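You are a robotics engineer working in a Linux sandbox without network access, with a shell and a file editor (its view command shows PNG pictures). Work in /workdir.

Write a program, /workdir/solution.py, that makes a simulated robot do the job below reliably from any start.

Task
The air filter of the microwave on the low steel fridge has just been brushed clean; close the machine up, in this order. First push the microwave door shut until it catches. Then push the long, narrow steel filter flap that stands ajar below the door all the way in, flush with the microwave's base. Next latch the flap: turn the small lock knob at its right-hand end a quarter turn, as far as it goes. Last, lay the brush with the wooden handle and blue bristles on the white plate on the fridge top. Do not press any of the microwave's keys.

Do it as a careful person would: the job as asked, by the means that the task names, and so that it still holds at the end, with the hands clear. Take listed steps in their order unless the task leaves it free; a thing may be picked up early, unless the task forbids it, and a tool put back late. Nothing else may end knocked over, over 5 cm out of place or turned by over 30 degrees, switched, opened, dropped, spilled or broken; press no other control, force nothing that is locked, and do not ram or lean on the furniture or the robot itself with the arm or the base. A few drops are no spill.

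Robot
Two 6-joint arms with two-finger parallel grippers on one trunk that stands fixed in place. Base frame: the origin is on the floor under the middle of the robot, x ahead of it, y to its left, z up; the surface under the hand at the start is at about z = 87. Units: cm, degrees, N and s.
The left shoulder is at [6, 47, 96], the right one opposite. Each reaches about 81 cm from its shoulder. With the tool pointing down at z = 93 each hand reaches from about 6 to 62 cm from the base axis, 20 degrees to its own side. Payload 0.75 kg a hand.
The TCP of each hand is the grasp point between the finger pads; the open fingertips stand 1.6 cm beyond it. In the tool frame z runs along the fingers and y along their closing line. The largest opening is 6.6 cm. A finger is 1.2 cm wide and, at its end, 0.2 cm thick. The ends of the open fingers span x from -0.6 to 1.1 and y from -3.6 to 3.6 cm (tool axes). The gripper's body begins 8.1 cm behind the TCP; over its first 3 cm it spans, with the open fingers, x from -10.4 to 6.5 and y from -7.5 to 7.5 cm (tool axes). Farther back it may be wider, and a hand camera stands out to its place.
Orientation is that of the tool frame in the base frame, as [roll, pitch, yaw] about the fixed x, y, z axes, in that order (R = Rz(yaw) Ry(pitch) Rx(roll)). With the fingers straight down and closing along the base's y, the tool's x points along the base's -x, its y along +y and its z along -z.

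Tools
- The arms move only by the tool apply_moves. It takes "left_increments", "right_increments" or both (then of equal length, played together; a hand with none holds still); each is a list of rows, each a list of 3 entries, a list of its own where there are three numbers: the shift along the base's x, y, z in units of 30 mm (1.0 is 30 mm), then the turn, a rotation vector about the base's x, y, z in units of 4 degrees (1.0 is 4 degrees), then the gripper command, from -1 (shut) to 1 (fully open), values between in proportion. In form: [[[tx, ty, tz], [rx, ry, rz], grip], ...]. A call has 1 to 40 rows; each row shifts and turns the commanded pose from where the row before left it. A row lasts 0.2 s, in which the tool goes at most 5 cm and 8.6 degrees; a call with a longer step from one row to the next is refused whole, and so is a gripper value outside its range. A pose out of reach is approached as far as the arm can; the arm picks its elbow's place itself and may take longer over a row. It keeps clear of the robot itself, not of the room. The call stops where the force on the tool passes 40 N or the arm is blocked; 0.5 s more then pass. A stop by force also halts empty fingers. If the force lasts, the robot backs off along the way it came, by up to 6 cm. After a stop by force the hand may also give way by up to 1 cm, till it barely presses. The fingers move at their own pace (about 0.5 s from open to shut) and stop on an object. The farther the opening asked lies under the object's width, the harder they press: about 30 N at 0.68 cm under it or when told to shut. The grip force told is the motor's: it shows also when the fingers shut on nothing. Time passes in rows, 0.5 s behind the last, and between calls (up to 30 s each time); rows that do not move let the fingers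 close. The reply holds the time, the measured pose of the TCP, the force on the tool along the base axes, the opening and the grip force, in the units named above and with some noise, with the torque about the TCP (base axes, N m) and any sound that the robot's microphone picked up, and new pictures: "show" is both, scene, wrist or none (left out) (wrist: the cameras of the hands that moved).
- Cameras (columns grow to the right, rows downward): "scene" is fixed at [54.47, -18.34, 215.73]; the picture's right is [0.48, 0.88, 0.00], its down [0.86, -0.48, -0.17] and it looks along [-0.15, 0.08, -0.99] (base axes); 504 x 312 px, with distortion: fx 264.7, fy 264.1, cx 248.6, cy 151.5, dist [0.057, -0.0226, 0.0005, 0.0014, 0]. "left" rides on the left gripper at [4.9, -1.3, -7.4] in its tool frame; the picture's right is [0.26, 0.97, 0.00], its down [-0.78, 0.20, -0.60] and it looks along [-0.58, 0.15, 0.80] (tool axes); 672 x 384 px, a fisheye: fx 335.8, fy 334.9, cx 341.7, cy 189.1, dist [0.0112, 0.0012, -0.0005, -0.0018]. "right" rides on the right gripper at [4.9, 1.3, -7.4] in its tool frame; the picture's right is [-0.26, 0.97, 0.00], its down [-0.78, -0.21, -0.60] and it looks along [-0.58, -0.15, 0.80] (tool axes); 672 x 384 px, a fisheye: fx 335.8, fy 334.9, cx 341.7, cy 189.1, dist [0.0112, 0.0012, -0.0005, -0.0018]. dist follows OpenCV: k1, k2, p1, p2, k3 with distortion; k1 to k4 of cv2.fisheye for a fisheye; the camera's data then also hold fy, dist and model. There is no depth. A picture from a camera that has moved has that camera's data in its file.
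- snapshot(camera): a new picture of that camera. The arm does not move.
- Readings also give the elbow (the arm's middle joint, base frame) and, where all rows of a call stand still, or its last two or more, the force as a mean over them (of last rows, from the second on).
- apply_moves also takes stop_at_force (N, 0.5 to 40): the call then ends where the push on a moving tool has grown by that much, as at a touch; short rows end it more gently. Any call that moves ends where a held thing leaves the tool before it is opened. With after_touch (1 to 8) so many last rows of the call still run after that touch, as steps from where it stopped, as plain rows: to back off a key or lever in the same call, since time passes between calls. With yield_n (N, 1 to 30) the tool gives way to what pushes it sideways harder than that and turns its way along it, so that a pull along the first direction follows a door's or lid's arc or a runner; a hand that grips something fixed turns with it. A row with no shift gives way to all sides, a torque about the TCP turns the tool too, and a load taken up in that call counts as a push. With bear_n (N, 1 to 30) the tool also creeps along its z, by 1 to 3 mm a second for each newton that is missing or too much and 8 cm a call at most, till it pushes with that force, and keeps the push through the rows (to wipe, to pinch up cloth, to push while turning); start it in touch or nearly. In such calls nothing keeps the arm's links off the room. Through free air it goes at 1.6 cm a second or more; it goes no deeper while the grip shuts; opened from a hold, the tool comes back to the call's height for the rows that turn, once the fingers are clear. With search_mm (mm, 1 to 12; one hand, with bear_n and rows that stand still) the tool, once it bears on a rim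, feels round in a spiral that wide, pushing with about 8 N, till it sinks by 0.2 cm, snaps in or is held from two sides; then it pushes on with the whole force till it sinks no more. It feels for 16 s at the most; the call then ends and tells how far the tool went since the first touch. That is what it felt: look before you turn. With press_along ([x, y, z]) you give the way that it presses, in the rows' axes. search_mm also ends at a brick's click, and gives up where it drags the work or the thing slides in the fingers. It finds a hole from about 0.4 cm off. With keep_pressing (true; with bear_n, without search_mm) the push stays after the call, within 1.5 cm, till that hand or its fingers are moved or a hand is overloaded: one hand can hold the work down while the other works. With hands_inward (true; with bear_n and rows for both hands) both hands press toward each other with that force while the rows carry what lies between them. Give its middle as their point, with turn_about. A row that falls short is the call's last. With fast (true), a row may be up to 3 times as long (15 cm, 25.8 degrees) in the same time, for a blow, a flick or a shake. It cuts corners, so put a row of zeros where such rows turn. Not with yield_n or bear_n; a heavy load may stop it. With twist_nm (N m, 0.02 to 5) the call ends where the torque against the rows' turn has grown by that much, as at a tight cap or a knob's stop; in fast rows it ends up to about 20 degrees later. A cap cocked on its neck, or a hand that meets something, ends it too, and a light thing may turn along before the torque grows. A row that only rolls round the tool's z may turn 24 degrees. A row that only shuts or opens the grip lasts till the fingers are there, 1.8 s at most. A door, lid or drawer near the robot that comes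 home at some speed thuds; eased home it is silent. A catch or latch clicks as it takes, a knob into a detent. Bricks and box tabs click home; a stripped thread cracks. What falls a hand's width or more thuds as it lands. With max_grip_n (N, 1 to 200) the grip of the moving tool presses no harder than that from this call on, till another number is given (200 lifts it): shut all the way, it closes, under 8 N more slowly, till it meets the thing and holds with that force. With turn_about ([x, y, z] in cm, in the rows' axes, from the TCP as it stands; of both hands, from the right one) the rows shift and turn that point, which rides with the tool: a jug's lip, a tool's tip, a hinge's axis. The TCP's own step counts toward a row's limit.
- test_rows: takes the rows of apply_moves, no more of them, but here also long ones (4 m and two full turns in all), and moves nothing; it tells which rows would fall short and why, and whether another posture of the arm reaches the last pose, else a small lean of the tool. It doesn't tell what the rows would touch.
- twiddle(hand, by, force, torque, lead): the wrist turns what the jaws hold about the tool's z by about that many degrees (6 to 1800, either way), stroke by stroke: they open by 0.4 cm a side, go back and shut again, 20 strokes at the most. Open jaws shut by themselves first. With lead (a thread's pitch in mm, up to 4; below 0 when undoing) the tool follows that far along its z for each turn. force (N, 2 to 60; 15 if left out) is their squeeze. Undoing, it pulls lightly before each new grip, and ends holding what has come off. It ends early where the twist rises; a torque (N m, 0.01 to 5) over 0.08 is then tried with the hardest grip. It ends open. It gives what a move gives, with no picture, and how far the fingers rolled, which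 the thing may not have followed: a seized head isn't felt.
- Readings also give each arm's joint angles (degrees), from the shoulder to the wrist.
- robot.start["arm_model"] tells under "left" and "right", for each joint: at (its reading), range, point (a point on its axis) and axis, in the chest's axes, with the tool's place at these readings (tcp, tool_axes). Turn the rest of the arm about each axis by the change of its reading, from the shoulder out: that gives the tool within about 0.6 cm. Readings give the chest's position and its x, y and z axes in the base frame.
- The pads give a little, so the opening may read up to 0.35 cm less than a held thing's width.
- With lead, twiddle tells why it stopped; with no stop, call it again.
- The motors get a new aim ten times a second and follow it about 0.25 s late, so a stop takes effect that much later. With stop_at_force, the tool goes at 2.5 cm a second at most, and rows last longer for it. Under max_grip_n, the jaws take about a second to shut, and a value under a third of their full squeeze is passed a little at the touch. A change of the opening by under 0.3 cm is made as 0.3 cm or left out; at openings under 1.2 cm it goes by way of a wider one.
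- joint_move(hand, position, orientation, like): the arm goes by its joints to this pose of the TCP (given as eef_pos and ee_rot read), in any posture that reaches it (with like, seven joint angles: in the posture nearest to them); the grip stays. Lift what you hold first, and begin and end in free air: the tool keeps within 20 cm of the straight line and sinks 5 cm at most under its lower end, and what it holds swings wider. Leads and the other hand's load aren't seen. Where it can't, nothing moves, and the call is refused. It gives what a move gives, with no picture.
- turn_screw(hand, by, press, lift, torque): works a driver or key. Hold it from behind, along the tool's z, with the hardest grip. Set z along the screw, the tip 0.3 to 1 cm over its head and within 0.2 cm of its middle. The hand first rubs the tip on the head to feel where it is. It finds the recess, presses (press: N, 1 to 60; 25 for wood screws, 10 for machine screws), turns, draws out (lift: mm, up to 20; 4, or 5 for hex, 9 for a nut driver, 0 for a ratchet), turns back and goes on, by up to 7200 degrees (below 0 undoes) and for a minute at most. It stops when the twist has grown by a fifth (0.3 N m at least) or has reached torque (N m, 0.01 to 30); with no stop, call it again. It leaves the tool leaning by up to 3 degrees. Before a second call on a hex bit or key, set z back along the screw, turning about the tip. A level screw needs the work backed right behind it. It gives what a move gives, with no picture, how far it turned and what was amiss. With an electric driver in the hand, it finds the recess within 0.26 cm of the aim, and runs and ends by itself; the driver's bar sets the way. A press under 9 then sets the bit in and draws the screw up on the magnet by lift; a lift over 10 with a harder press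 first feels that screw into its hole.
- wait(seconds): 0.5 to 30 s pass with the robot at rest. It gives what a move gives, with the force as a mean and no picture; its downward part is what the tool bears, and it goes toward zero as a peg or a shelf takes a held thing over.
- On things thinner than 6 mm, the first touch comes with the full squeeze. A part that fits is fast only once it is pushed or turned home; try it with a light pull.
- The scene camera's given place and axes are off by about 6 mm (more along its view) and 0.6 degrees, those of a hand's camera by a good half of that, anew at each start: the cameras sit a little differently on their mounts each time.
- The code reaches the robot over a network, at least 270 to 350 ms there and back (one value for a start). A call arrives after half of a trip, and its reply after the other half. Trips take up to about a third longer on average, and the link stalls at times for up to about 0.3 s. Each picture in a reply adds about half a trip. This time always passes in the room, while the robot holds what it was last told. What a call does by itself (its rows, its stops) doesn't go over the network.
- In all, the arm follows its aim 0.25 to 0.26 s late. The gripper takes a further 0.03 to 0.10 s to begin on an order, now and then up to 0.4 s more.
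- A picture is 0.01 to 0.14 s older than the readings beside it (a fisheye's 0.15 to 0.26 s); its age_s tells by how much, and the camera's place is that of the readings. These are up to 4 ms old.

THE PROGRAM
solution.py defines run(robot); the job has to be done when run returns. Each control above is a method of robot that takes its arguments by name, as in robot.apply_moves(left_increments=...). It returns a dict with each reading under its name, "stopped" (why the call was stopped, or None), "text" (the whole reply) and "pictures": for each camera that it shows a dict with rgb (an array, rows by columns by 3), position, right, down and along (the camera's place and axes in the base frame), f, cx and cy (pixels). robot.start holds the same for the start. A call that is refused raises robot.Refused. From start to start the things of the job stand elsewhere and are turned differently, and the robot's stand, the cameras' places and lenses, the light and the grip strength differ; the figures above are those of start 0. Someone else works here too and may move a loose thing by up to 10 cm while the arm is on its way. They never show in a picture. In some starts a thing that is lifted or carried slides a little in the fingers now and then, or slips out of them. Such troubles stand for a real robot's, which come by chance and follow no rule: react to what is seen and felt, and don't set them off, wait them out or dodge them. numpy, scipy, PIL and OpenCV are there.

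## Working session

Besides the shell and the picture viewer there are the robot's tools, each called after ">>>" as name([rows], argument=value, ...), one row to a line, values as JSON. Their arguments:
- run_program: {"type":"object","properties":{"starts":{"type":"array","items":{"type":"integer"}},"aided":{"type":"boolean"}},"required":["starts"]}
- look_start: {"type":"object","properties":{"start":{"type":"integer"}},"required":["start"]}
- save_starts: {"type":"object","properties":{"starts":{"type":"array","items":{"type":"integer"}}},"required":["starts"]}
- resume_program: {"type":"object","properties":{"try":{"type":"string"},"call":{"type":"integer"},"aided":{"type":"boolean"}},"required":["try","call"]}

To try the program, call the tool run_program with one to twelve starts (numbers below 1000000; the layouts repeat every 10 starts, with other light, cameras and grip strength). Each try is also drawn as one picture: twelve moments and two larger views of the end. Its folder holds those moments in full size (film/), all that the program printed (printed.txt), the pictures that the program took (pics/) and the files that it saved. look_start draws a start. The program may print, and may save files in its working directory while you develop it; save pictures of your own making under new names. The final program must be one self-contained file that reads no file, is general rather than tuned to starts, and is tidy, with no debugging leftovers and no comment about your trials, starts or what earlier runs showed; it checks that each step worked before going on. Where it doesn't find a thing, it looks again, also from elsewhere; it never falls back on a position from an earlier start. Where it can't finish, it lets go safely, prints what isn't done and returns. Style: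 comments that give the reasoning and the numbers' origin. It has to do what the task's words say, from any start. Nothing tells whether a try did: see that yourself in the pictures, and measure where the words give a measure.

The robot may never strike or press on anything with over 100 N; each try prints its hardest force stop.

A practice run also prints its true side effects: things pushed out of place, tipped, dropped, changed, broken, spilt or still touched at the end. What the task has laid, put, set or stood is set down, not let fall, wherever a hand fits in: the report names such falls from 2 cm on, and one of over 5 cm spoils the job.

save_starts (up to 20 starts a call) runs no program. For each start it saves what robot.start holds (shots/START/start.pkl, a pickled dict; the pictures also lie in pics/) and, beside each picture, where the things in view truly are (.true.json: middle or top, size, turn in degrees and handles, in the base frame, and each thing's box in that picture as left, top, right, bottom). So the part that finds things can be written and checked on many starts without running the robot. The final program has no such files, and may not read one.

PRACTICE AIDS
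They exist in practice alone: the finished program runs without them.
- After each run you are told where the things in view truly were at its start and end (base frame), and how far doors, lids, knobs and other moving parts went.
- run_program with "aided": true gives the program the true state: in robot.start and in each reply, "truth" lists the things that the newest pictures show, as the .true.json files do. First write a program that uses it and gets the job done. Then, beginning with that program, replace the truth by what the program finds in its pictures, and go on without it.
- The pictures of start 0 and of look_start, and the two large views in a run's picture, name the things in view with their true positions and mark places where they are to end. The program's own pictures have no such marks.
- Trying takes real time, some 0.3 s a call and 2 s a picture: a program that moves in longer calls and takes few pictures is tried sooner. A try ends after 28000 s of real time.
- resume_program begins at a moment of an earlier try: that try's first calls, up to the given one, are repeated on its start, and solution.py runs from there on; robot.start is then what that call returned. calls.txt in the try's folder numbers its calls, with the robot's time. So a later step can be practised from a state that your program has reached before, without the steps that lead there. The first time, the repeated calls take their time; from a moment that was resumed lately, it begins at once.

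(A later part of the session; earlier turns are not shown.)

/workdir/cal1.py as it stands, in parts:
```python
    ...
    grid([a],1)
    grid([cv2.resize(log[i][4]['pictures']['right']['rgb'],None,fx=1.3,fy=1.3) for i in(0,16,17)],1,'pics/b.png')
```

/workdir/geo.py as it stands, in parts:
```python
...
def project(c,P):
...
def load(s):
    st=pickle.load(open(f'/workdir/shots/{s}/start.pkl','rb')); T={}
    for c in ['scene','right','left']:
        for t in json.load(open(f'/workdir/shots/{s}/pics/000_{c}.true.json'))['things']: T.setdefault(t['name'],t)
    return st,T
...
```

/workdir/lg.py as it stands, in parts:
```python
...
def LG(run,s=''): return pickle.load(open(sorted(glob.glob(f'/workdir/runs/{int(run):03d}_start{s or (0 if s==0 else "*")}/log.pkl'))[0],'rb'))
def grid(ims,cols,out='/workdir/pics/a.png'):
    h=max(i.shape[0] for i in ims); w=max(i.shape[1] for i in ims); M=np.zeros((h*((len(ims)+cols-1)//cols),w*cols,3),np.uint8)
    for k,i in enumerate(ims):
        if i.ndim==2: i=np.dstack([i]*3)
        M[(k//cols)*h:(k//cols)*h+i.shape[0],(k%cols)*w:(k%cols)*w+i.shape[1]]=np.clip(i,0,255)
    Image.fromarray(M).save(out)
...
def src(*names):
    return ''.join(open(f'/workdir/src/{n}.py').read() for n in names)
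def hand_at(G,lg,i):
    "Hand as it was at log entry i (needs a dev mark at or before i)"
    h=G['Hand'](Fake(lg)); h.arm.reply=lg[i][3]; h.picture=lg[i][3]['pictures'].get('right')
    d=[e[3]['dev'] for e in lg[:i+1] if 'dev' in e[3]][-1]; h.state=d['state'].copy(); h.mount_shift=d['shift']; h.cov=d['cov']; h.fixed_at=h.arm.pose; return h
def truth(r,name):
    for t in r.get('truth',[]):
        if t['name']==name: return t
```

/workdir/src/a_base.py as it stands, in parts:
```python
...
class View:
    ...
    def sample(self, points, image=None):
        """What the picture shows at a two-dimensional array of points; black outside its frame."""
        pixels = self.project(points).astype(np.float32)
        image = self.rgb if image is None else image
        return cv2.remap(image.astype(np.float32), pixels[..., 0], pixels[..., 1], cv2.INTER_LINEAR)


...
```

>>> run_program(starts=[4,6,5,9], aided=true)

```text
start 4: the program ran to its end; ended at 143 s after 87 calls; force stops 0; side effects: none; picture: runs/011_start4/film.png
truly, at the start (base frame, cm): microwave door middle [42.5, 20.7, 107.2], turned to 20.0 degrees (shut 0.0, open 105.0); air filter flap middle [44.8, 15.0, 88.6], turned to 15.0 degrees (shut 0.0, open 60.0); filter lock knob middle [37.8, -9.1, 88.7], turned to 90.0 degrees (shut 0.0, open 90.0); pastry brush middle [43.8, -25.9, 87.6], turned 93.0 degrees; side plate middle [66.8, -26.9, 88.0], turned 84.0 degrees; medium power key middle [49.0, -5.2, 109.7], slid to -0.0 (shut 0.0, open 0.2); chicken drumette middle [60.2, 23.4, 96.4], turned 33.0 degrees; chicken wing flat middle [65.3, 12.1, 96.4], turned -166.0 degrees; wing dish middle [64.3, 18.4, 95.7], turned -90.0 degrees
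truly, at the end (base frame, cm): microwave door middle [49.9, 19.4, 107.2], turned to 0.0 degrees (shut 0.0, open 105.0); air filter flap middle [51.6, 14.1, 88.6], turned to 0.0 degrees (shut 0.0, open 60.0); filter lock knob middle [51.1, -11.0, 88.6], turned to -0.0 degrees (shut 0.0, open 90.0); pastry brush middle [43.8, -25.9, 87.6], turned 93.0 degrees; side plate middle [66.8, -26.9, 88.0], turned 84.0 degrees; number five key middle [49.0, -7.5, 106.1], slid to -0.0 (shut 0.0, open 0.2); full power key middle [49.0, -5.2, 107.7], slid to -0.0 (shut 0.0, open 0.2); medium power key middle [49.0, -5.2, 109.7], slid to -0.0 (shut 0.0, open 0.2); time key middle [49.0, -5.2, 104.9], slid to -0.0 (shut 0.0, open 0.2); chicken drumette middle [60.2, 23.4, 96.4], turned 33.0 degrees
truly, parts that move: microwave door turns from 0 (shut) to 105 (open) degrees: 20 at the start, 0 to 20 on the way, 0 at the end; air filter flap turns from 0 (shut) to 60 (open) degrees: 15 at the start, 0 to 15 on the way, 0 at the end; filter lock knob turns from 0 (shut) to 90 (open) degrees: 90 at the start, -0 to 90 on the way, -0 at the end; medium power key slides from 0 (shut) to 2 (open) mm: -0 at the start, -0 to -0 on the way, -0 at the end; number two key slides from 0 (shut) to 2 (open) mm: -0 at the start, -0 to -0 on the way, -0 at the end; number four key slides from 0 (shut) to 2 (open) mm: -0 at the start, -0 to -0 on the way, -0 at the end; number six key slides from 0 (shut) to 2 (open) mm: -0 at the start, -0 to -0 on the way, -0 at the end; defrost key slides from 0 (shut) to 2 (open) mm: -0 at the start, -0 to -0 on the way, -0 at the end
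True True
24 depth 0.0 [ 2.62  2.3  -0.31] F [-9.8, -11.3, 4.4] 6.6   [0.0, 90.0]
25 depth 0.3 [ 2.64  2.41 -0.43] F [-11.6, -12.4, 3.0] 6.6   [-0.0, 90.0]
26 depth 0.6 [ 2.62  2.66 -0.5 ] F [-13.3, -11.2, 4.1] 6.6   [-0.0, 90.0]
29 flap -0.09999999999999831 F [6.4, 13.5, -7.0] 6.6   [0.0, 90.0]
37 at [ 2.1  -1.15  0.31] 25.0 F [0.1, 1.7, -5.5] 6.6   [0.0, 90.0]
38 stroke 0.40 [ 2.47 -0.89 -0.05] F [-9.9, -17.9, 7.2] 6.6   [-0.0, 79.6]
40 off 14.297639598633893 [ 2.07 -1.39 -0.66] F [7.3, 10.3, -6.9] 6.6   [0.0, 75.6]
43 at [ 2.09 -1.35  0.35] 25.0 F [7.8, 11.9, -8.6] 6.6   [0.0, 75.6]
44 stroke 0.40 [ 2.46 -0.83  0.24] F [-11.0, -17.0, 8.4] 6.6   [-0.0, 69.0]
46 off 21.2954682449387 [ 2.   -1.43 -0.51] F [7.8, 12.0, -8.4] 6.6   [0.0, 68.9]
48 at [ 2.15 -1.24  0.31] 25.0 F [0.9, 0.2, -8.0] 6.6   [0.0, 68.9]
49 stroke 0.55 [ 2.42 -0.85  0.11] F [-10.3, -16.9, 7.8] 6.6   [-0.0, 47.6]
51 off 45.85617383331891 [ 1.92 -1.51 -0.54] F [6.9, 11.3, -8.2] 6.6   [0.0, 44.3]
53 at [ 2.05 -1.43  0.35] 26.0 F [0.0, 0.5, -9.4] 6.6   [0.0, 44.3]
54 stroke 0.55 [ 2.46 -0.81  0.28] F [-12.8, -18.4, 10.0] 6.6   [-0.0, 30.9]
56 off 59.63590398017687 [ 1.96 -1.44 -0.54] F [8.0, 11.7, -8.2] 6.6   [0.0, 30.4]
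58 at [ 2.12 -1.15  0.44] 25.0 F [2.9, 5.1, -8.1] 6.6   [0.0, 30.4]
59 stroke 0.55 [ 2.45 -0.86  0.17] F [-12.9, -20.2, 8.5] 6.6   [-0.0, 15.1]
61 off 75.1821883295679 [ 1.99 -1.5  -0.59] F [6.6, 12.0, -8.2] 6.6   [0.0, 14.8]
63 at [ 2.06 -1.36  0.27] 26.0 F [0.5, 0.2, -9.1] 6.6   [0.0, 14.8]
64 stroke 0.55 [ 2.43 -0.84  0.02] F [-12.0, -16.2, 6.4] 6.6   [-0.0, 12.4]
66 off 77.9057848263861 [ 2.14 -1.5  -0.49] F [7.7, 13.5, -7.7] 6.6   [0.0, 12.2]
71 at [ 2.1  -1.35  0.36] 26.0 F [-3.2, -6.8, 4.9] 6.6   [0.0, 12.2]
72 stroke 0.70 [ 2.36 -0.76 -0.63] F [-8.8, -15.8, 6.0] 6.6   [0.0, -0.0]
74 off 89.92051152694408 [ 1.99 -1.24 -0.69] F [8.2, 11.4, -5.5] 6.6   [0.0, 0.2]
78 at [ 2.2  -1.25  0.4 ] 25.0 F [-0.6, 2.1, -8.2] 6.6   [0.0, 0.2]
79 stroke 0.70 [ 2.34 -0.82 -0.36] F [-14.4, -19.9, 7.5] 6.6   [-0.0, -0.0]
81 off 89.92603357554516 [ 1.99 -1.51 -0.56] F [8.7, 12.9, -8.3] 6.6   [0.0, -0.0]
84 end -0.14999999999999836 F [8.7, 10.6, -7.1] 6.6   [0.0, -0.0]
87 survey F [7.7, 12.4, 5.6] 6.6   [0.0, -0.0]

start 6: the program ran to its end; ended at 101 s after 58 calls; force stops 0; side effects: none; picture: runs/011_start6/film.png
truly, at the start (base frame, cm): microwave door middle [42.5, 15.7, 107.2], turned to 20.0 degrees (shut 0.0, open 105.0); air filter flap middle [44.8, 10.0, 88.6], turned to 15.0 degrees (shut 0.0, open 60.0); filter lock knob middle [37.8, -14.1, 88.7], turned to 90.0 degrees (shut 0.0, open 90.0); pastry brush middle [40.2, -34.1, 87.6], turned 44.0 degrees; side plate middle [65.5, -38.8, 88.0], turned 96.0 degrees; defrost key middle [49.0, -10.2, 113.8], slid to -0.0 (shut 0.0, open 0.2); half power key middle [49.0, -10.2, 111.8], slid to -0.0 (shut 0.0, open 0.2); medium power key middle [49.0, -10.2, 109.7], slid to -0.0 (shut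 0.0, open 0.2); full power key middle [49.0, -10.2, 107.7], slid to -0.0 (shut 0.0, open 0.2); time key middle [49.0, -10.2, 104.9], slid to -0.0 (shut 0.0, open 0.2)
truly, at the end (base frame, cm): microwave door middle [49.9, 14.4, 107.2], turned to 0.0 degrees (shut 0.0, open 105.0); air filter flap middle [51.6, 9.1, 88.6], turned to 0.0 degrees (shut 0.0, open 60.0); filter lock knob middle [51.1, -16.0, 88.6], turned to -0.0 degrees (shut 0.0, open 90.0); pastry brush middle [40.2, -34.1, 87.6], turned 44.0 degrees; side plate middle [65.5, -38.8, 88.0], turned 96.0 degrees; number six key middle [49.0, -14.7, 106.1], slid to -0.0 (shut 0.0, open 0.2); number three key middle [49.0, -12.5, 109.6], slid to -0.0 (shut 0.0, open 0.2); number five key middle [49.0, -12.5, 106.1], slid to -0.0 (shut 0.0, open 0.2); number one key middle [49.0, -12.5, 113.1], slid to -0.0 (shut 0.0, open 0.2); medium power key middle [49.0, -10.2, 109.7], slid to -0.0 (shut 0.0, open 0.2); full power key middle [49.0, -10.2, 107.7], slid to -0.0 (shut 0.0, open 0.2); half power key middle [49.0, -10.2, 111.8], slid to -0.0 (shut 0.0, open 0.2); ten more seconds key middle [49.0, -13.6, 96.2], slid to -0.0 (shut 0.0, open 0.2); double portion key middle [49.0, -10.2, 96.2], slid to -0.0 (shut 0.0, open 0.2); chicken wing flat middle [60.9, 11.8, 96.3], turned -66.0 degrees; wing dish middle [64.3, 13.4, 95.7], turned -90.0 degrees
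truly, parts that move: microwave door turns from 0 (shut) to 105 (open) degrees: 20 at the start, 0 to 20 on the way, 0 at the end; air filter flap turns from 0 (shut) to 60 (open) degrees: 15 at the start, -0 to 15 on the way, 0 at the end; filter lock knob turns from 0 (shut) to 90 (open) degrees: 90 at the start, -0 to 90 on the way, -0 at the end; defrost key slides from 0 (shut) to 2 (open) mm: -0 at the start, -0 to -0 on the way, -0 at the end; half power key slides from 0 (shut) to 2 (open) mm: -0 at the start, -0 to -0 on the way, -0 at the end; medium power key slides from 0 (shut) to 2 (open) mm: -0 at the start, -0 to -0 on the way, -0 at the end; full power key slides from 0 (shut) to 2 (open) mm: -0 at the start, -0 to -0 on the way, -0 at the end; time key slides from 0 (shut) to 2 (open) mm: -0 at the start, -0 to -0 on the way, -0 at the end
True True
19 depth 0.0 [ 2.54  2.22 -0.27] F [-9.7, -9.1, 3.8] 6.6   [0.2, 90.0]
20 depth 0.3 [ 2.69  2.4  -0.38] F [-12.7, -11.2, 5.2] 6.6   [-0.0, 90.0]
21 depth 0.6 [ 2.72  2.73 -0.51] F [-16.8, -12.1, 4.1] 6.6   [-0.0, 90.0]
24 flap -0.14999999999999836 F [6.3, 11.6, -6.3] 6.6   [0.0, 90.0]
28 at [ 2.19 -1.36  0.27] 24.0 F [-9.0, -8.8, 1.8] 6.6   [0.0, 90.0]
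29 stroke 0.40 [ 2.27 -0.7  -0.67] F [-11.3, -13.1, 7.1] 6.6   [-0.0, 50.9]
31 off 39.2021106895706 [ 2.05 -1.25 -0.67] F [7.6, 11.1, -5.5] 6.6   [0.0, 50.9]
34 at [ 2.06 -1.42  0.25] 24.0 F [8.2, 9.7, -9.3] 6.6   [0.0, 50.9]
35 stroke 0.40 [ 2.54 -0.86 -0.02] F [-6.5, -11.2, 7.9] 6.6   [-0.0, 41.9]
37 off 48.80490437158908 [ 2.08 -1.51 -0.53] F [7.7, 8.8, -9.1] 6.6   [0.0, 41.6]
43 at [ 2.23 -1.16  0.55] 24.0 F [-7.2, -6.7, 4.3] 6.6   [0.0, 41.6]
44 stroke 0.55 [ 2.38 -0.74 -0.66] F [-6.8, -12.7, 5.8] 6.6   [0.1, -0.0]
46 off 89.82919016456997 [ 2.   -1.44 -0.67] F [8.5, 10.1, -8.5] 6.6   [0.1, 0.0]
50 at [ 2.02 -1.32  0.21] 24.0 F [9.0, 10.3, -8.1] 6.6   [0.1, 0.0]
51 stroke 0.55 [ 2.52 -0.84 -0.42] F [-9.7, -13.8, 6.0] 6.6   [0.0, -0.0]
53 off 89.9245256602807 [ 2.05 -1.36 -0.59] F [7.3, 8.7, -8.0] 6.6   [0.0, -0.0]
56 end -0.14999999999999836 F [10.3, 9.2, -6.3] 6.6   [0.0, -0.0]
58 survey F [-7.9, -7.2, -8.8] 6.6   [0.0, -0.0]

start 5: the program ran to its end; ended at 159 s after 99 calls; force stops 0; side effects: none; picture: runs/011_start5/film.png
truly, at the start (base frame, cm): microwave door middle [47.5, 20.7, 107.2], turned to 20.0 degrees (shut 0.0, open 105.0); air filter flap middle [49.8, 15.0, 88.6], turned to 15.0 degrees (shut 0.0, open 60.0); filter lock knob middle [42.8, -9.1, 88.7], turned to 90.0 degrees (shut 0.0, open 90.0); pastry brush middle [53.6, -33.1, 87.6], turned 117.0 degrees; side plate middle [76.4, -34.0, 88.0], turned 179.0 degrees; number two key middle [54.0, -9.7, 113.1], slid to -0.0 (shut 0.0, open 0.2); number four key middle [54.0, -9.7, 109.6], slid to -0.0 (shut 0.0, open 0.2); number one key middle [54.0, -7.4, 113.1], slid to -0.0 (shut 0.0, open 0.2); number three key middle [54.0, -7.4, 109.6], slid to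 -0.0 (shut 0.0, open 0.2); number six key middle [54.0, -9.7, 106.1], slid to -0.0 (shut 0.0, open 0.2); number five key middle [54.0, -7.4, 106.1], slid to -0.0 (shut 0.0, open 0.2); number eight key middle [54.0, -9.7, 102.5], slid to -0.0 (shut 0.0, open 0.2); number seven key middle [54.0, -7.4, 102.5], slid to -0.0 (shut 0.0, open 0.2); number zero key middle [54.0, -9.7, 99.0], slid to -0.0 (shut 0.0, open 0.2); number nine key middle [54.0, -7.4, 99.0], slid to -0.0 (shut 0.0, open 0.2); ten more seconds key middle [54.0, -8.6, 96.2], slid to -0.0 (shut 0.0, open 0.2)
truly, at the end (base frame, cm): microwave door middle [54.9, 19.4, 107.2], turned to 0.0 degrees (shut 0.0, open 105.0); air filter flap middle [56.6, 14.2, 88.6], turned to 0.0 degrees (shut 0.0, open 60.0); filter lock knob middle [56.1, -11.0, 88.6], turned to -0.0 degrees (shut 0.0, open 90.0); pastry brush middle [53.6, -33.1, 87.6], turned 117.0 degrees; side plate middle [76.4, -34.0, 88.0], turned 179.0 degrees; number three key middle [54.0, -7.4, 109.6], slid to -0.0 (shut 0.0, open 0.2); number five key middle [54.0, -7.4, 106.1], slid to -0.0 (shut 0.0, open 0.2); full power key middle [54.0, -5.2, 107.7], slid to -0.0 (shut 0.0, open 0.2); medium power key middle [54.0, -5.2, 109.7], slid to -0.0 (shut 0.0, open 0.2); half power key middle [54.0, -5.2, 111.8], slid to -0.0 (shut 0.0, open 0.2); defrost key middle [54.0, -5.2, 113.8], slid to -0.0 (shut 0.0, open 0.2); chicken wing flat middle [65.9, 16.8, 96.3], turned -66.0 degrees; wing dish middle [69.2, 18.4, 95.7], turned -90.0 degrees; chicken wing flat middle [70.3, 12.1, 96.4], turned -166.0 degrees
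truly, parts that move: microwave door turns from 0 (shut) to 105 (open) degrees: 20 at the start, 0 to 20 on the way, 0 at the end; air filter flap turns from 0 (shut) to 60 (open) degrees: 15 at the start, -0 to 15 on the way, 0 at the end; filter lock knob turns from 0 (shut) to 90 (open) degrees: 90 at the start, -0 to 90 on the way, -0 at the end; number two key slides from 0 (shut) to 2 (open) mm: -0 at the start, -0 to -0 on the way, -0 at the end; number four key slides from 0 (shut) to 2 (open) mm: -0 at the start, -0 to -0 on the way, -0 at the end; number one key slides from 0 (shut) to 2 (open) mm: -0 at the start, -0 to -0 on the way, -0 at the end; number three key slides from 0 (shut) to 2 (open) mm: -0 at the start, -0 to -0 on the way, -0 at the end; number six key slides from 0 (shut) to 2 (open) mm: -0 at the start, -0 to -0 on the way, -0 at the end
True True
23 depth 0.0 [ 2.59  2.37 -0.19] F [-13.4, -12.8, 3.7] 6.6   [0.2, 90.0]
24 depth 0.3 [ 2.74  2.49 -0.45] F [-15.1, -13.7, 4.7] 6.6   [-0.0, 90.0]
25 depth 0.6 [ 2.7   2.75 -0.51] F [-20.4, -13.9, 4.0] 6.6   [-0.0, 90.0]
28 flap -0.14999999999999836 F [9.5, 11.8, -5.5] 6.6   [0.0, 90.0]
38 at [ 2.32 -1.56  0.46] 22.0 F [0.0, -2.5, -6.8] 6.6   [0.0, 90.0]
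39 stroke 0.40 [ 2.61 -0.81  0.16] F [-15.0, -18.8, 9.7] 6.6   [-0.0, 85.2]
41 off 6.545038669277203 [ 2.03 -1.12 -0.65] F [11.1, 11.7, -9.2] 6.6   [0.0, 83.6]
44 at [ 2.08 -1.26  0.22] 21.0 F [6.7, 7.5, -8.4] 6.6   [0.0, 83.6]
45 stroke 0.55 [ 2.54 -0.81  0.38] F [-13.4, -16.4, 7.4] 6.6   [-0.0, 71.3]
47 off 18.89719924512623 [ 2.27 -1.43 -0.32] F [11.4, 13.2, -7.7] 6.6   [0.0, 71.0]
51 at [ 2.05 -1.39  0.3 ] 21.0 F [2.3, 4.2, 2.1] 6.6   [0.0, 71.0]
52 stroke 0.55 [ 2.4  -0.84 -0.34] F [-10.1, -14.5, 6.6] 6.6   [0.0, 50.6]
54 off 39.92661184463171 [ 1.93 -1.54 -0.68] F [9.9, 13.3, -7.9] 6.6   [0.0, 50.6]
59 at [ 1.95 -1.34  0.18] 21.0 F [3.9, 3.0, 1.6] 6.6   [0.0, 50.6]
60 stroke 0.55 [ 2.56 -0.83 -0.24] F [-13.6, -14.3, 7.8] 6.6   [-0.0, 47.5]
62 off 42.81209128889793 [ 2.25 -1.46 -0.7 ] F [10.6, 12.7, -7.9] 6.6   [0.0, 47.3]
66 at [ 2.   -1.3   0.23] 21.0 F [11.7, 12.1, -7.1] 6.6   [0.0, 47.3]
67 stroke 0.70 [ 2.56 -0.81  0.27] F [-16.3, -20.1, 10.8] 6.6   [-0.0, 32.4]
69 off 58.59070043588871 [ 1.89 -1.3  -0.59] F [11.2, 13.0, -8.6] 6.6   [0.0, 31.6]
75 at [ 2.03 -1.13  0.33] 21.0 F [-2.6, -2.0, 1.9] 6.6   [0.0, 31.6]
76 stroke 0.70 [ 2.53 -0.85  0.06] F [-16.5, -19.5, 9.0] 6.6   [-0.0, 12.8]
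78 off 77.06717152647055 [ 2.1  -1.58 -0.65] F [11.5, 12.2, -7.5] 6.6   [0.0, 12.6]
81 at [ 2.1  -1.2   0.26] 21.0 F [11.1, 12.9, -7.4] 6.6   [0.0, 12.6]
82 stroke 0.70 [ 2.52 -0.8   0.29] F [-13.0, -17.0, 7.9] 6.6   [-0.0, -0.0]
84 off 90.05824146306001 [ 2.02 -1.52 -0.35] F [11.4, 13.9, -7.9] 6.6   [0.0, -0.0]
89 at [ 1.87 -1.4   0.13] 22.0 F [-1.2, -1.5, 3.7] 6.6   [0.0, -0.0]
90 stroke 0.70 [ 2.55 -0.76 -0.53] F [-18.2, -21.3, 11.2] 6.6   [-0.0, -0.0]
92 off 90.09292298786137 [ 2.12 -1.16 -0.72] F [11.3, 12.4, -6.9] 6.6   [0.0, -0.0]
96 end -0.14999999999999836 F [11.1, 11.6, -6.0] 6.6   [0.0, -0.0]
99 survey F [-0.7, 2.4, 6.9] 6.6   [0.0, -0.0]

start 9: the program ran to its end; ended at 107 s after 60 calls; force stops 0; side effects: none; picture: runs/011_start9/film.png
truly, at the start (base frame, cm): microwave door middle [37.5, 20.7, 107.2], turned to 20.0 degrees (shut 0.0, open 105.0); air filter flap middle [39.8, 15.0, 88.6], turned to 15.0 degrees (shut 0.0, open 60.0); filter lock knob middle [32.8, -9.1, 88.7], turned to 90.0 degrees (shut 0.0, open 90.0); pastry brush middle [33.5, -17.8, 87.6], turned -66.0 degrees; side plate middle [61.2, -33.9, 88.0], turned -74.0 degrees; defrost key middle [44.0, -5.2, 113.8], slid to -0.0 (shut 0.0, open 0.2); half power key middle [44.0, -5.2, 111.8], slid to -0.0 (shut 0.0, open 0.2); medium power key middle [44.0, -5.2, 109.7], slid to -0.0 (shut 0.0, open 0.2); chicken drumette middle [55.2, 23.4, 96.4], turned 33.0 degrees
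truly, at the end (base frame, cm): microwave door middle [44.9, 19.4, 107.2], turned to 0.0 degrees (shut 0.0, open 105.0); air filter flap middle [46.6, 14.2, 88.6], turned to 0.0 degrees (shut 0.0, open 60.0); filter lock knob middle [46.1, -11.0, 88.6], turned to -0.0 degrees (shut 0.0, open 90.0); pastry brush middle [33.5, -17.8, 87.6], turned -66.0 degrees; side plate middle [61.2, -33.9, 88.0], turned -74.0 degrees; number three key middle [44.0, -7.4, 109.6], slid to -0.0 (shut 0.0, open 0.2); number five key middle [44.0, -7.4, 106.1], slid to -0.0 (shut 0.0, open 0.2); number one key middle [44.0, -7.4, 113.1], slid to -0.0 (shut 0.0, open 0.2); medium power key middle [44.0, -5.2, 109.7], slid to -0.0 (shut 0.0, open 0.2); full power key middle [44.0, -5.2, 107.7], slid to -0.0 (shut 0.0, open 0.2); half power key middle [44.0, -5.2, 111.8], slid to -0.0 (shut 0.0, open 0.2); ten more seconds key middle [44.0, -8.6, 96.2], slid to -0.0 (shut 0.0, open 0.2); double portion key middle [44.0, -5.2, 96.2], slid to -0.0 (shut 0.0, open 0.2); chicken drumette middle [55.2, 23.4, 96.4], turned 33.0 degrees; chicken drumette middle [59.3, 18.6, 96.6], turned 115.0 degrees; wing dish middle [59.2, 18.4, 95.7], turned -90.0 degrees
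truly, parts that move: microwave door turns from 0 (shut) to 105 (open) degrees: 20 at the start, 0 to 20 on the way, 0 at the end; air filter flap turns from 0 (shut) to 60 (open) degrees: 15 at the start, -0 to 15 on the way, 0 at the end; filter lock knob turns from 0 (shut) to 90 (open) degrees: 90 at the start, -0 to 90 on the way, -0 at the end; defrost key slides from 0 (shut) to 2 (open) mm: -0 at the start, -0 to -0 on the way, -0 at the end; half power key slides from 0 (shut) to 2 (open) mm: -0 at the start, -0 to -0 on the way, -0 at the end; medium power key slides from 0 (shut) to 2 (open) mm: -0 at the start, -0 to -0 on the way, -0 at the end; number two key slides from 0 (shut) to 2 (open) mm: -0 at the start, -0 to -0 on the way, -0 at the end; number four key slides from 0 (shut) to 2 (open) mm: -0 at the start, -0 to -0 on the way, -0 at the end
True True
22 depth 0.0 [ 2.61  2.49 -0.23] F [-8.7, -10.7, 4.2] 6.61 thud  [-0.0, 90.0]
23 depth 0.3 [ 2.6   2.67 -0.24] F [-4.2, 0.9, 3.7] 6.61   [-0.0, 90.0]
24 depth 0.6 [ 2.63  2.86 -0.48] F [-16.2, -13.1, 3.5] 6.61   [-0.0, 90.0]
27 flap -0.09999999999999831 F [4.4, 12.2, -6.0] 6.61   [0.0, 90.0]
31 at [ 2.13 -1.4   0.29] 31.0 F [-8.2, -8.5, 4.3] 6.61   [0.0, 90.0]
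32 stroke 0.40 [ 2.4  -0.69 -0.61] F [-9.2, -18.7, 7.4] 6.61   [0.1, 56.7]
34 off 34.44829064770996 [ 2.06 -1.24 -0.6 ] F [5.5, 10.8, -5.7] 6.61   [0.0, 55.9]
37 at [ 2.01 -1.34  0.36] 32.0 F [6.2, 11.8, -8.3] 6.61   [0.0, 55.9]
38 stroke 0.40 [ 2.4  -0.77 -0.55] F [-6.2, -13.0, 5.4] 6.61   [0.0, 23.2]
40 off 67.14266740457163 [ 1.98 -1.44 -0.66] F [6.6, 11.5, -7.5] 6.61   [0.0, 22.7]
42 at [ 2.03 -1.2   0.35] 32.0 F [2.7, 5.9, -6.3] 6.61   [0.0, 22.7]
43 stroke 0.40 [ 2.48 -0.87 -0.36] F [-7.4, -15.0, 5.4] 6.61   [0.0, -0.0]
45 off 89.8225896906634 [ 2.31 -1.55 -0.59] F [6.5, 12.0, -7.4] 6.61   [0.0, -0.0]
51 at [ 2.15 -1.25  0.38] 31.0 F [6.4, 9.7, -6.5] 6.61   [0.0, -0.0]
52 stroke 0.40 [ 2.49 -0.76 -0.54] F [-7.3, -15.2, 5.3] 6.61   [-0.0, -0.0]
54 off 89.98458531219852 [ 1.94 -1.28 -0.63] F [6.3, 12.7, -6.8] 6.61   [0.0, -0.0]
57 end -0.14999999999999836 F [7.6, 9.2, -7.3] 6.61   [0.0, -0.0]
60 survey F [6.3, 11.4, 7.3] 6.61   [0.0, -0.0]
```

```bash
cd /workdir; python3 - <<'E'
from geo import *
from lg import *
ims=[]
for s in range(20):
    st,T=load(s); c=st['pictures']['scene']; im=c['rgb'].copy()
    p=project(c,T['side plate']['centre'])[0]; cv2.circle(im,tuple(p.astype(int)),2,(255,0,0),-1)
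    cv2.putText(im,str(s),(3,20),0,.7,(255,0,0),2); ims.append(im)
grid(ims,4)
grid([LG(11,s)[-1][3]['pictures']['right']['rgb'] for s in (4,5,6,9)],2,'pics/b.png')
E
```

```text
(no output)
```

View /workdir/pics/a.png

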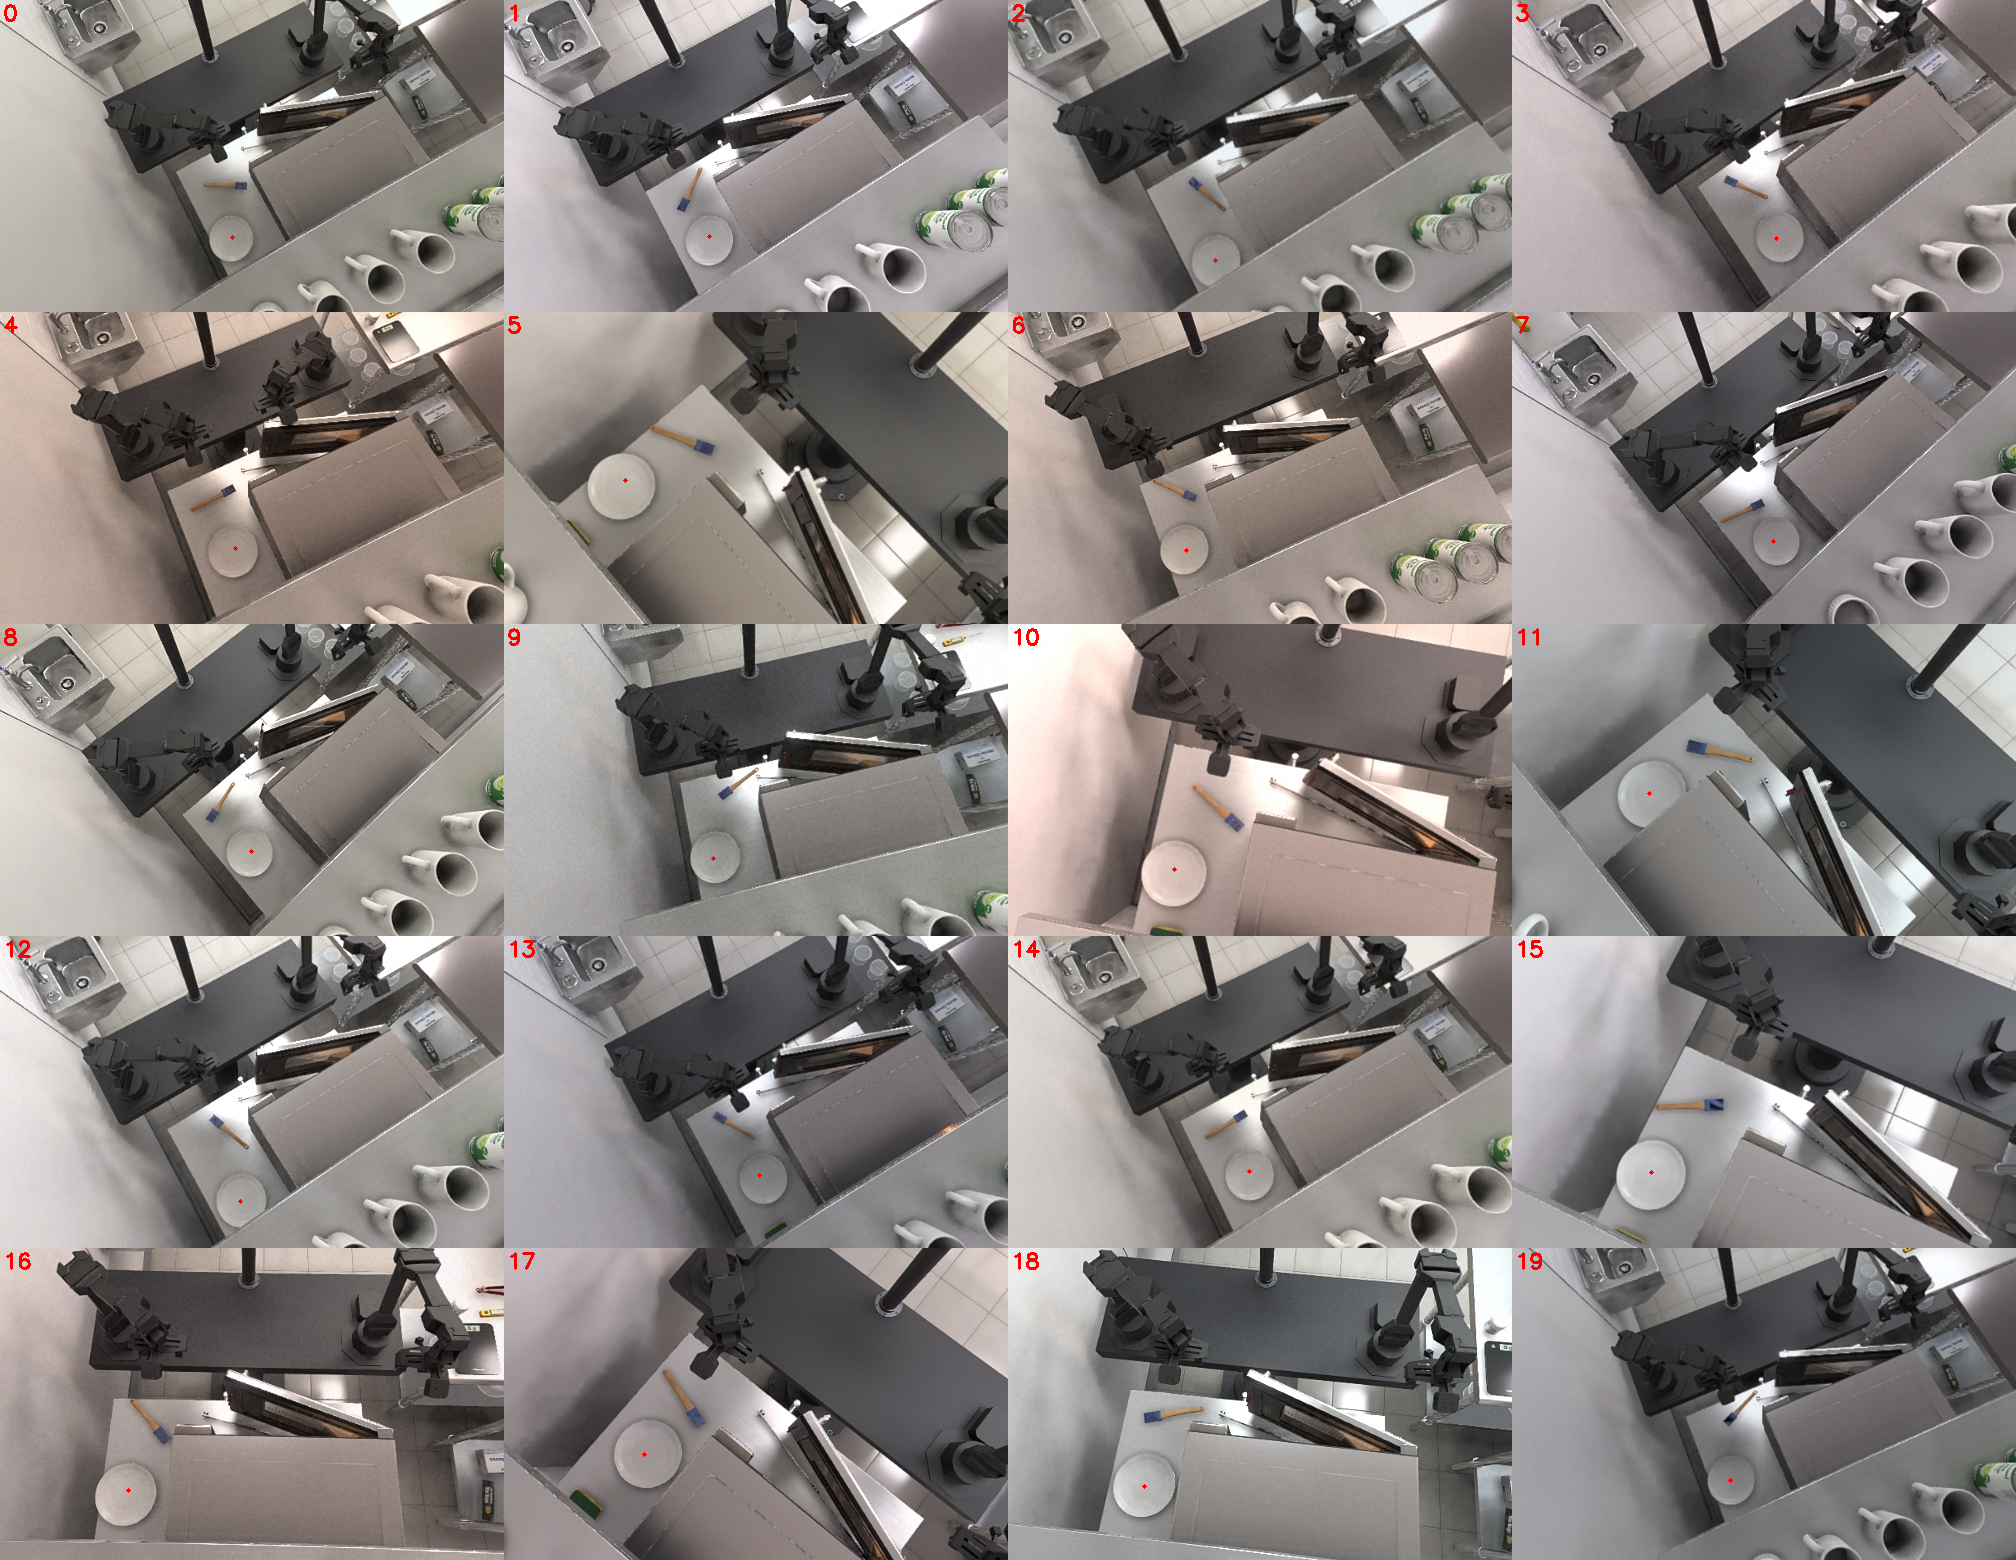

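View /workdir/pics/b.png

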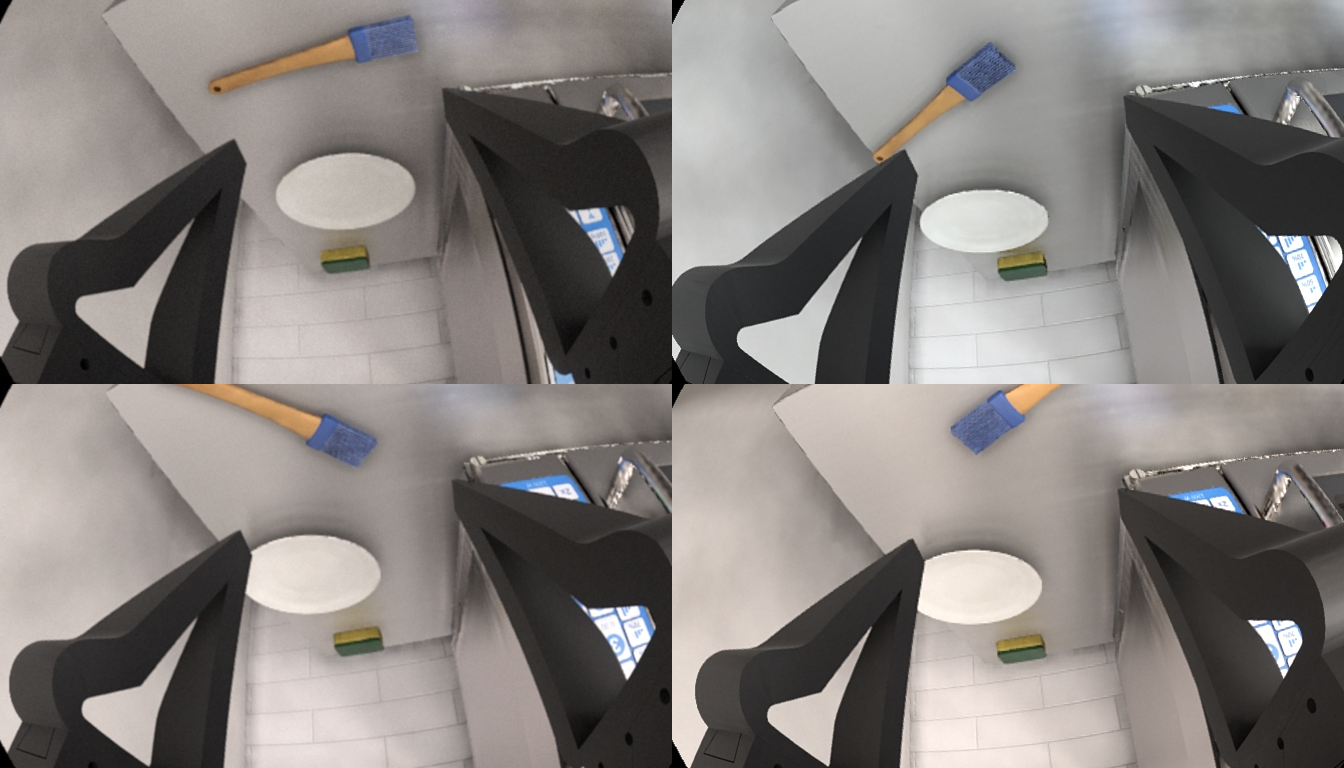

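```bash
cd /workdir; python3 - <<'E'
from geo import load
from lg import *
G={}; exec(src('a_base','b_keys','e_knobeye','c_hand'),G)
View=G['View']; ims=[]
def flat(v,c,yaw,z,sc=30):
    vv,u=np.mgrid[-4*sc:4*sc,-14*sc:14*sc]/sc
    P=np.stack([u,-vv,0*u],-1)@G['rot']('z',yaw).T+[c[0],c[1],z]
    return v.sample(P)
views=[]
for s in (0,1,2,3,6,8):
    st,T=load(s); b=T['pastry brush']; views.append((View(st['pictures']['right']),b['centre'],b['yaw']))
for s in (4,5):
    r=LG(11,s)[-1][3]; b=truth(r,'pastry brush'); views.append((View(r['pictures']['right']),b['centre'],b['yaw']))
for v,c,yaw in views:
    c=np.array(c,float)
    for it in range(3):
        f=flat(v,c,yaw,87.8); hs=cv2.cvtColor(f.astype(np.float32),cv2.COLOR_RGB2HSV); m=(hs[...,1]>.3)&(hs[...,2]>70)
        p=max(G['blobs'](m,100),key=len).astype(float); p=(p-[420,120])/30*[1,-1]; mu=p.mean(0); w,e=np.linalg.eigh(np.cov(p.T)); a=e[:,1]*np.sign(e[0,1])
        s_=(p-mu)@a; mid=mu+a*(s_.min()+s_.max())/2
        c[:2]+=G['rot']('z',yaw)[:2,:2]@mid; yaw+=np.degrees(np.arctan2(a[1],a[0]))
    L=s_.max()-s_.min(); k=20.6/L
    blue=m&(hs[...,0]>180); xs=np.argwhere(blue[105:135].mean(0)>.5)
    print(round(L,2),'neck',((xs.min()-420)/30*k).round(2),[round(m[:,int(420+x/k*30)].sum()/30*k,2) for x in (-10,-9,-7,-5,-3,-1,0,1,2,3,4,5,7,9,10)], np.median(hs[m&~blue],0),np.median(hs[blue],0))
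    ims.append(f)
grid(ims,2)
E
```

```text
14.73 neck 10.72 [np.float64(1.72), np.float64(2.24), np.float64(2.52), np.float64(2.47), np.float64(2.42), np.float64(2.47), np.float64(2.47), np.float64(2.52), np.float64(2.52), np.float64(2.56), np.float64(2.66), np.float64(2.8), np.float64(3.08), np.float64(3.4), np.float64(3.4)] [ 30.98   0.5  178.44] [226.04   0.36 117.61]
15.2 neck 10.75 [np.float64(1.58), np.float64(1.9), np.float64(2.39), np.float64(2.3), np.float64(2.3), np.float64(2.3), np.float64(2.3), np.float64(2.3), np.float64(2.39), np.float64(2.39), np.float64(2.48), np.float64(2.67), np.float64(2.98), np.float64(3.39), np.float64(3.12)] [ 29.81   0.48 208.44] [227.38   0.4  131.95]
14.07 neck 10.74 [np.float64(1.66), np.float64(2.44), np.float64(2.49), np.float64(2.39), np.float64(2.39), np.float64(2.44), np.float64(2.39), np.float64(2.44), np.float64(2.44), np.float64(2.49), np.float64(2.59), np.float64(2.73), np.float64(3.03), np.float64(3.32), np.float64(3.56)] [ 30.3    0.49 154.91] [225.97   0.4  131.75]
14.53 neck 10.73 [np.float64(1.51), np.float64(2.6), np.float64(2.69), np.float64(2.65), np.float64(2.65), np.float64(2.6), np.float64(2.65), np.float64(2.65), np.float64(2.69), np.float64(2.69), np.float64(2.74), np.float64(2.88), np.float64(3.26), np.float64(3.59), np.float64(3.64)] [ 27.33   0.53 170.89] [230.78   0.35 131.42]
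15.13 neck 10.71 [np.float64(1.72), np.float64(2.59), np.float64(2.63), np.float64(2.54), np.float64(2.5), np.float64(2.5), np.float64(2.5), np.float64(2.54), np.float64(2.5), np.float64(2.59), np.float64(2.72), np.float64(2.81), np.float64(3.13), np.float64(3.58), np.float64(3.4)] [ 29.1   0.5 207. ] [228.99   0.34 132.62]
14.53 neck 10.73 [np.float64(1.7), np.float64(1.84), np.float64(2.46), np.float64(2.36), np.float64(2.32), np.float64(2.32), np.float64(2.32), np.float64(2.36), np.float64(2.41), np.float64(2.46), np.float64(2.5), np.float64(2.6), np.float64(2.98), np.float64(3.35), np.float64(3.31)] [ 31.9    0.47 219.62] [224.87   0.41 143.09]
16.6 neck 10.55 [np.float64(1.57), np.float64(2.11), np.float64(2.73), np.float64(2.65), np.float64(2.56), np.float64(2.52), np.float64(2.48), np.float64(2.61), np.float64(2.61), np.float64(2.61), np.float64(2.69), np.float64(2.81), np.float64(3.1), np.float64(3.47), np.float64(3.6)] [ 30.21   0.52 166.55] [226.42   0.35 136.66]
16.27 neck 10.64 [np.float64(1.77), np.float64(2.45), np.float64(2.49), np.float64(2.41), np.float64(2.32), np.float64(2.28), np.float64(2.28), np.float64(2.28), np.float64(2.28), np.float64(2.32), np.float64(2.41), np.float64(2.49), np.float64(2.79), np.float64(3.17), np.float64(3.33)] [ 32.69   0.48 178.76] [223.79   0.4  126.87]
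```

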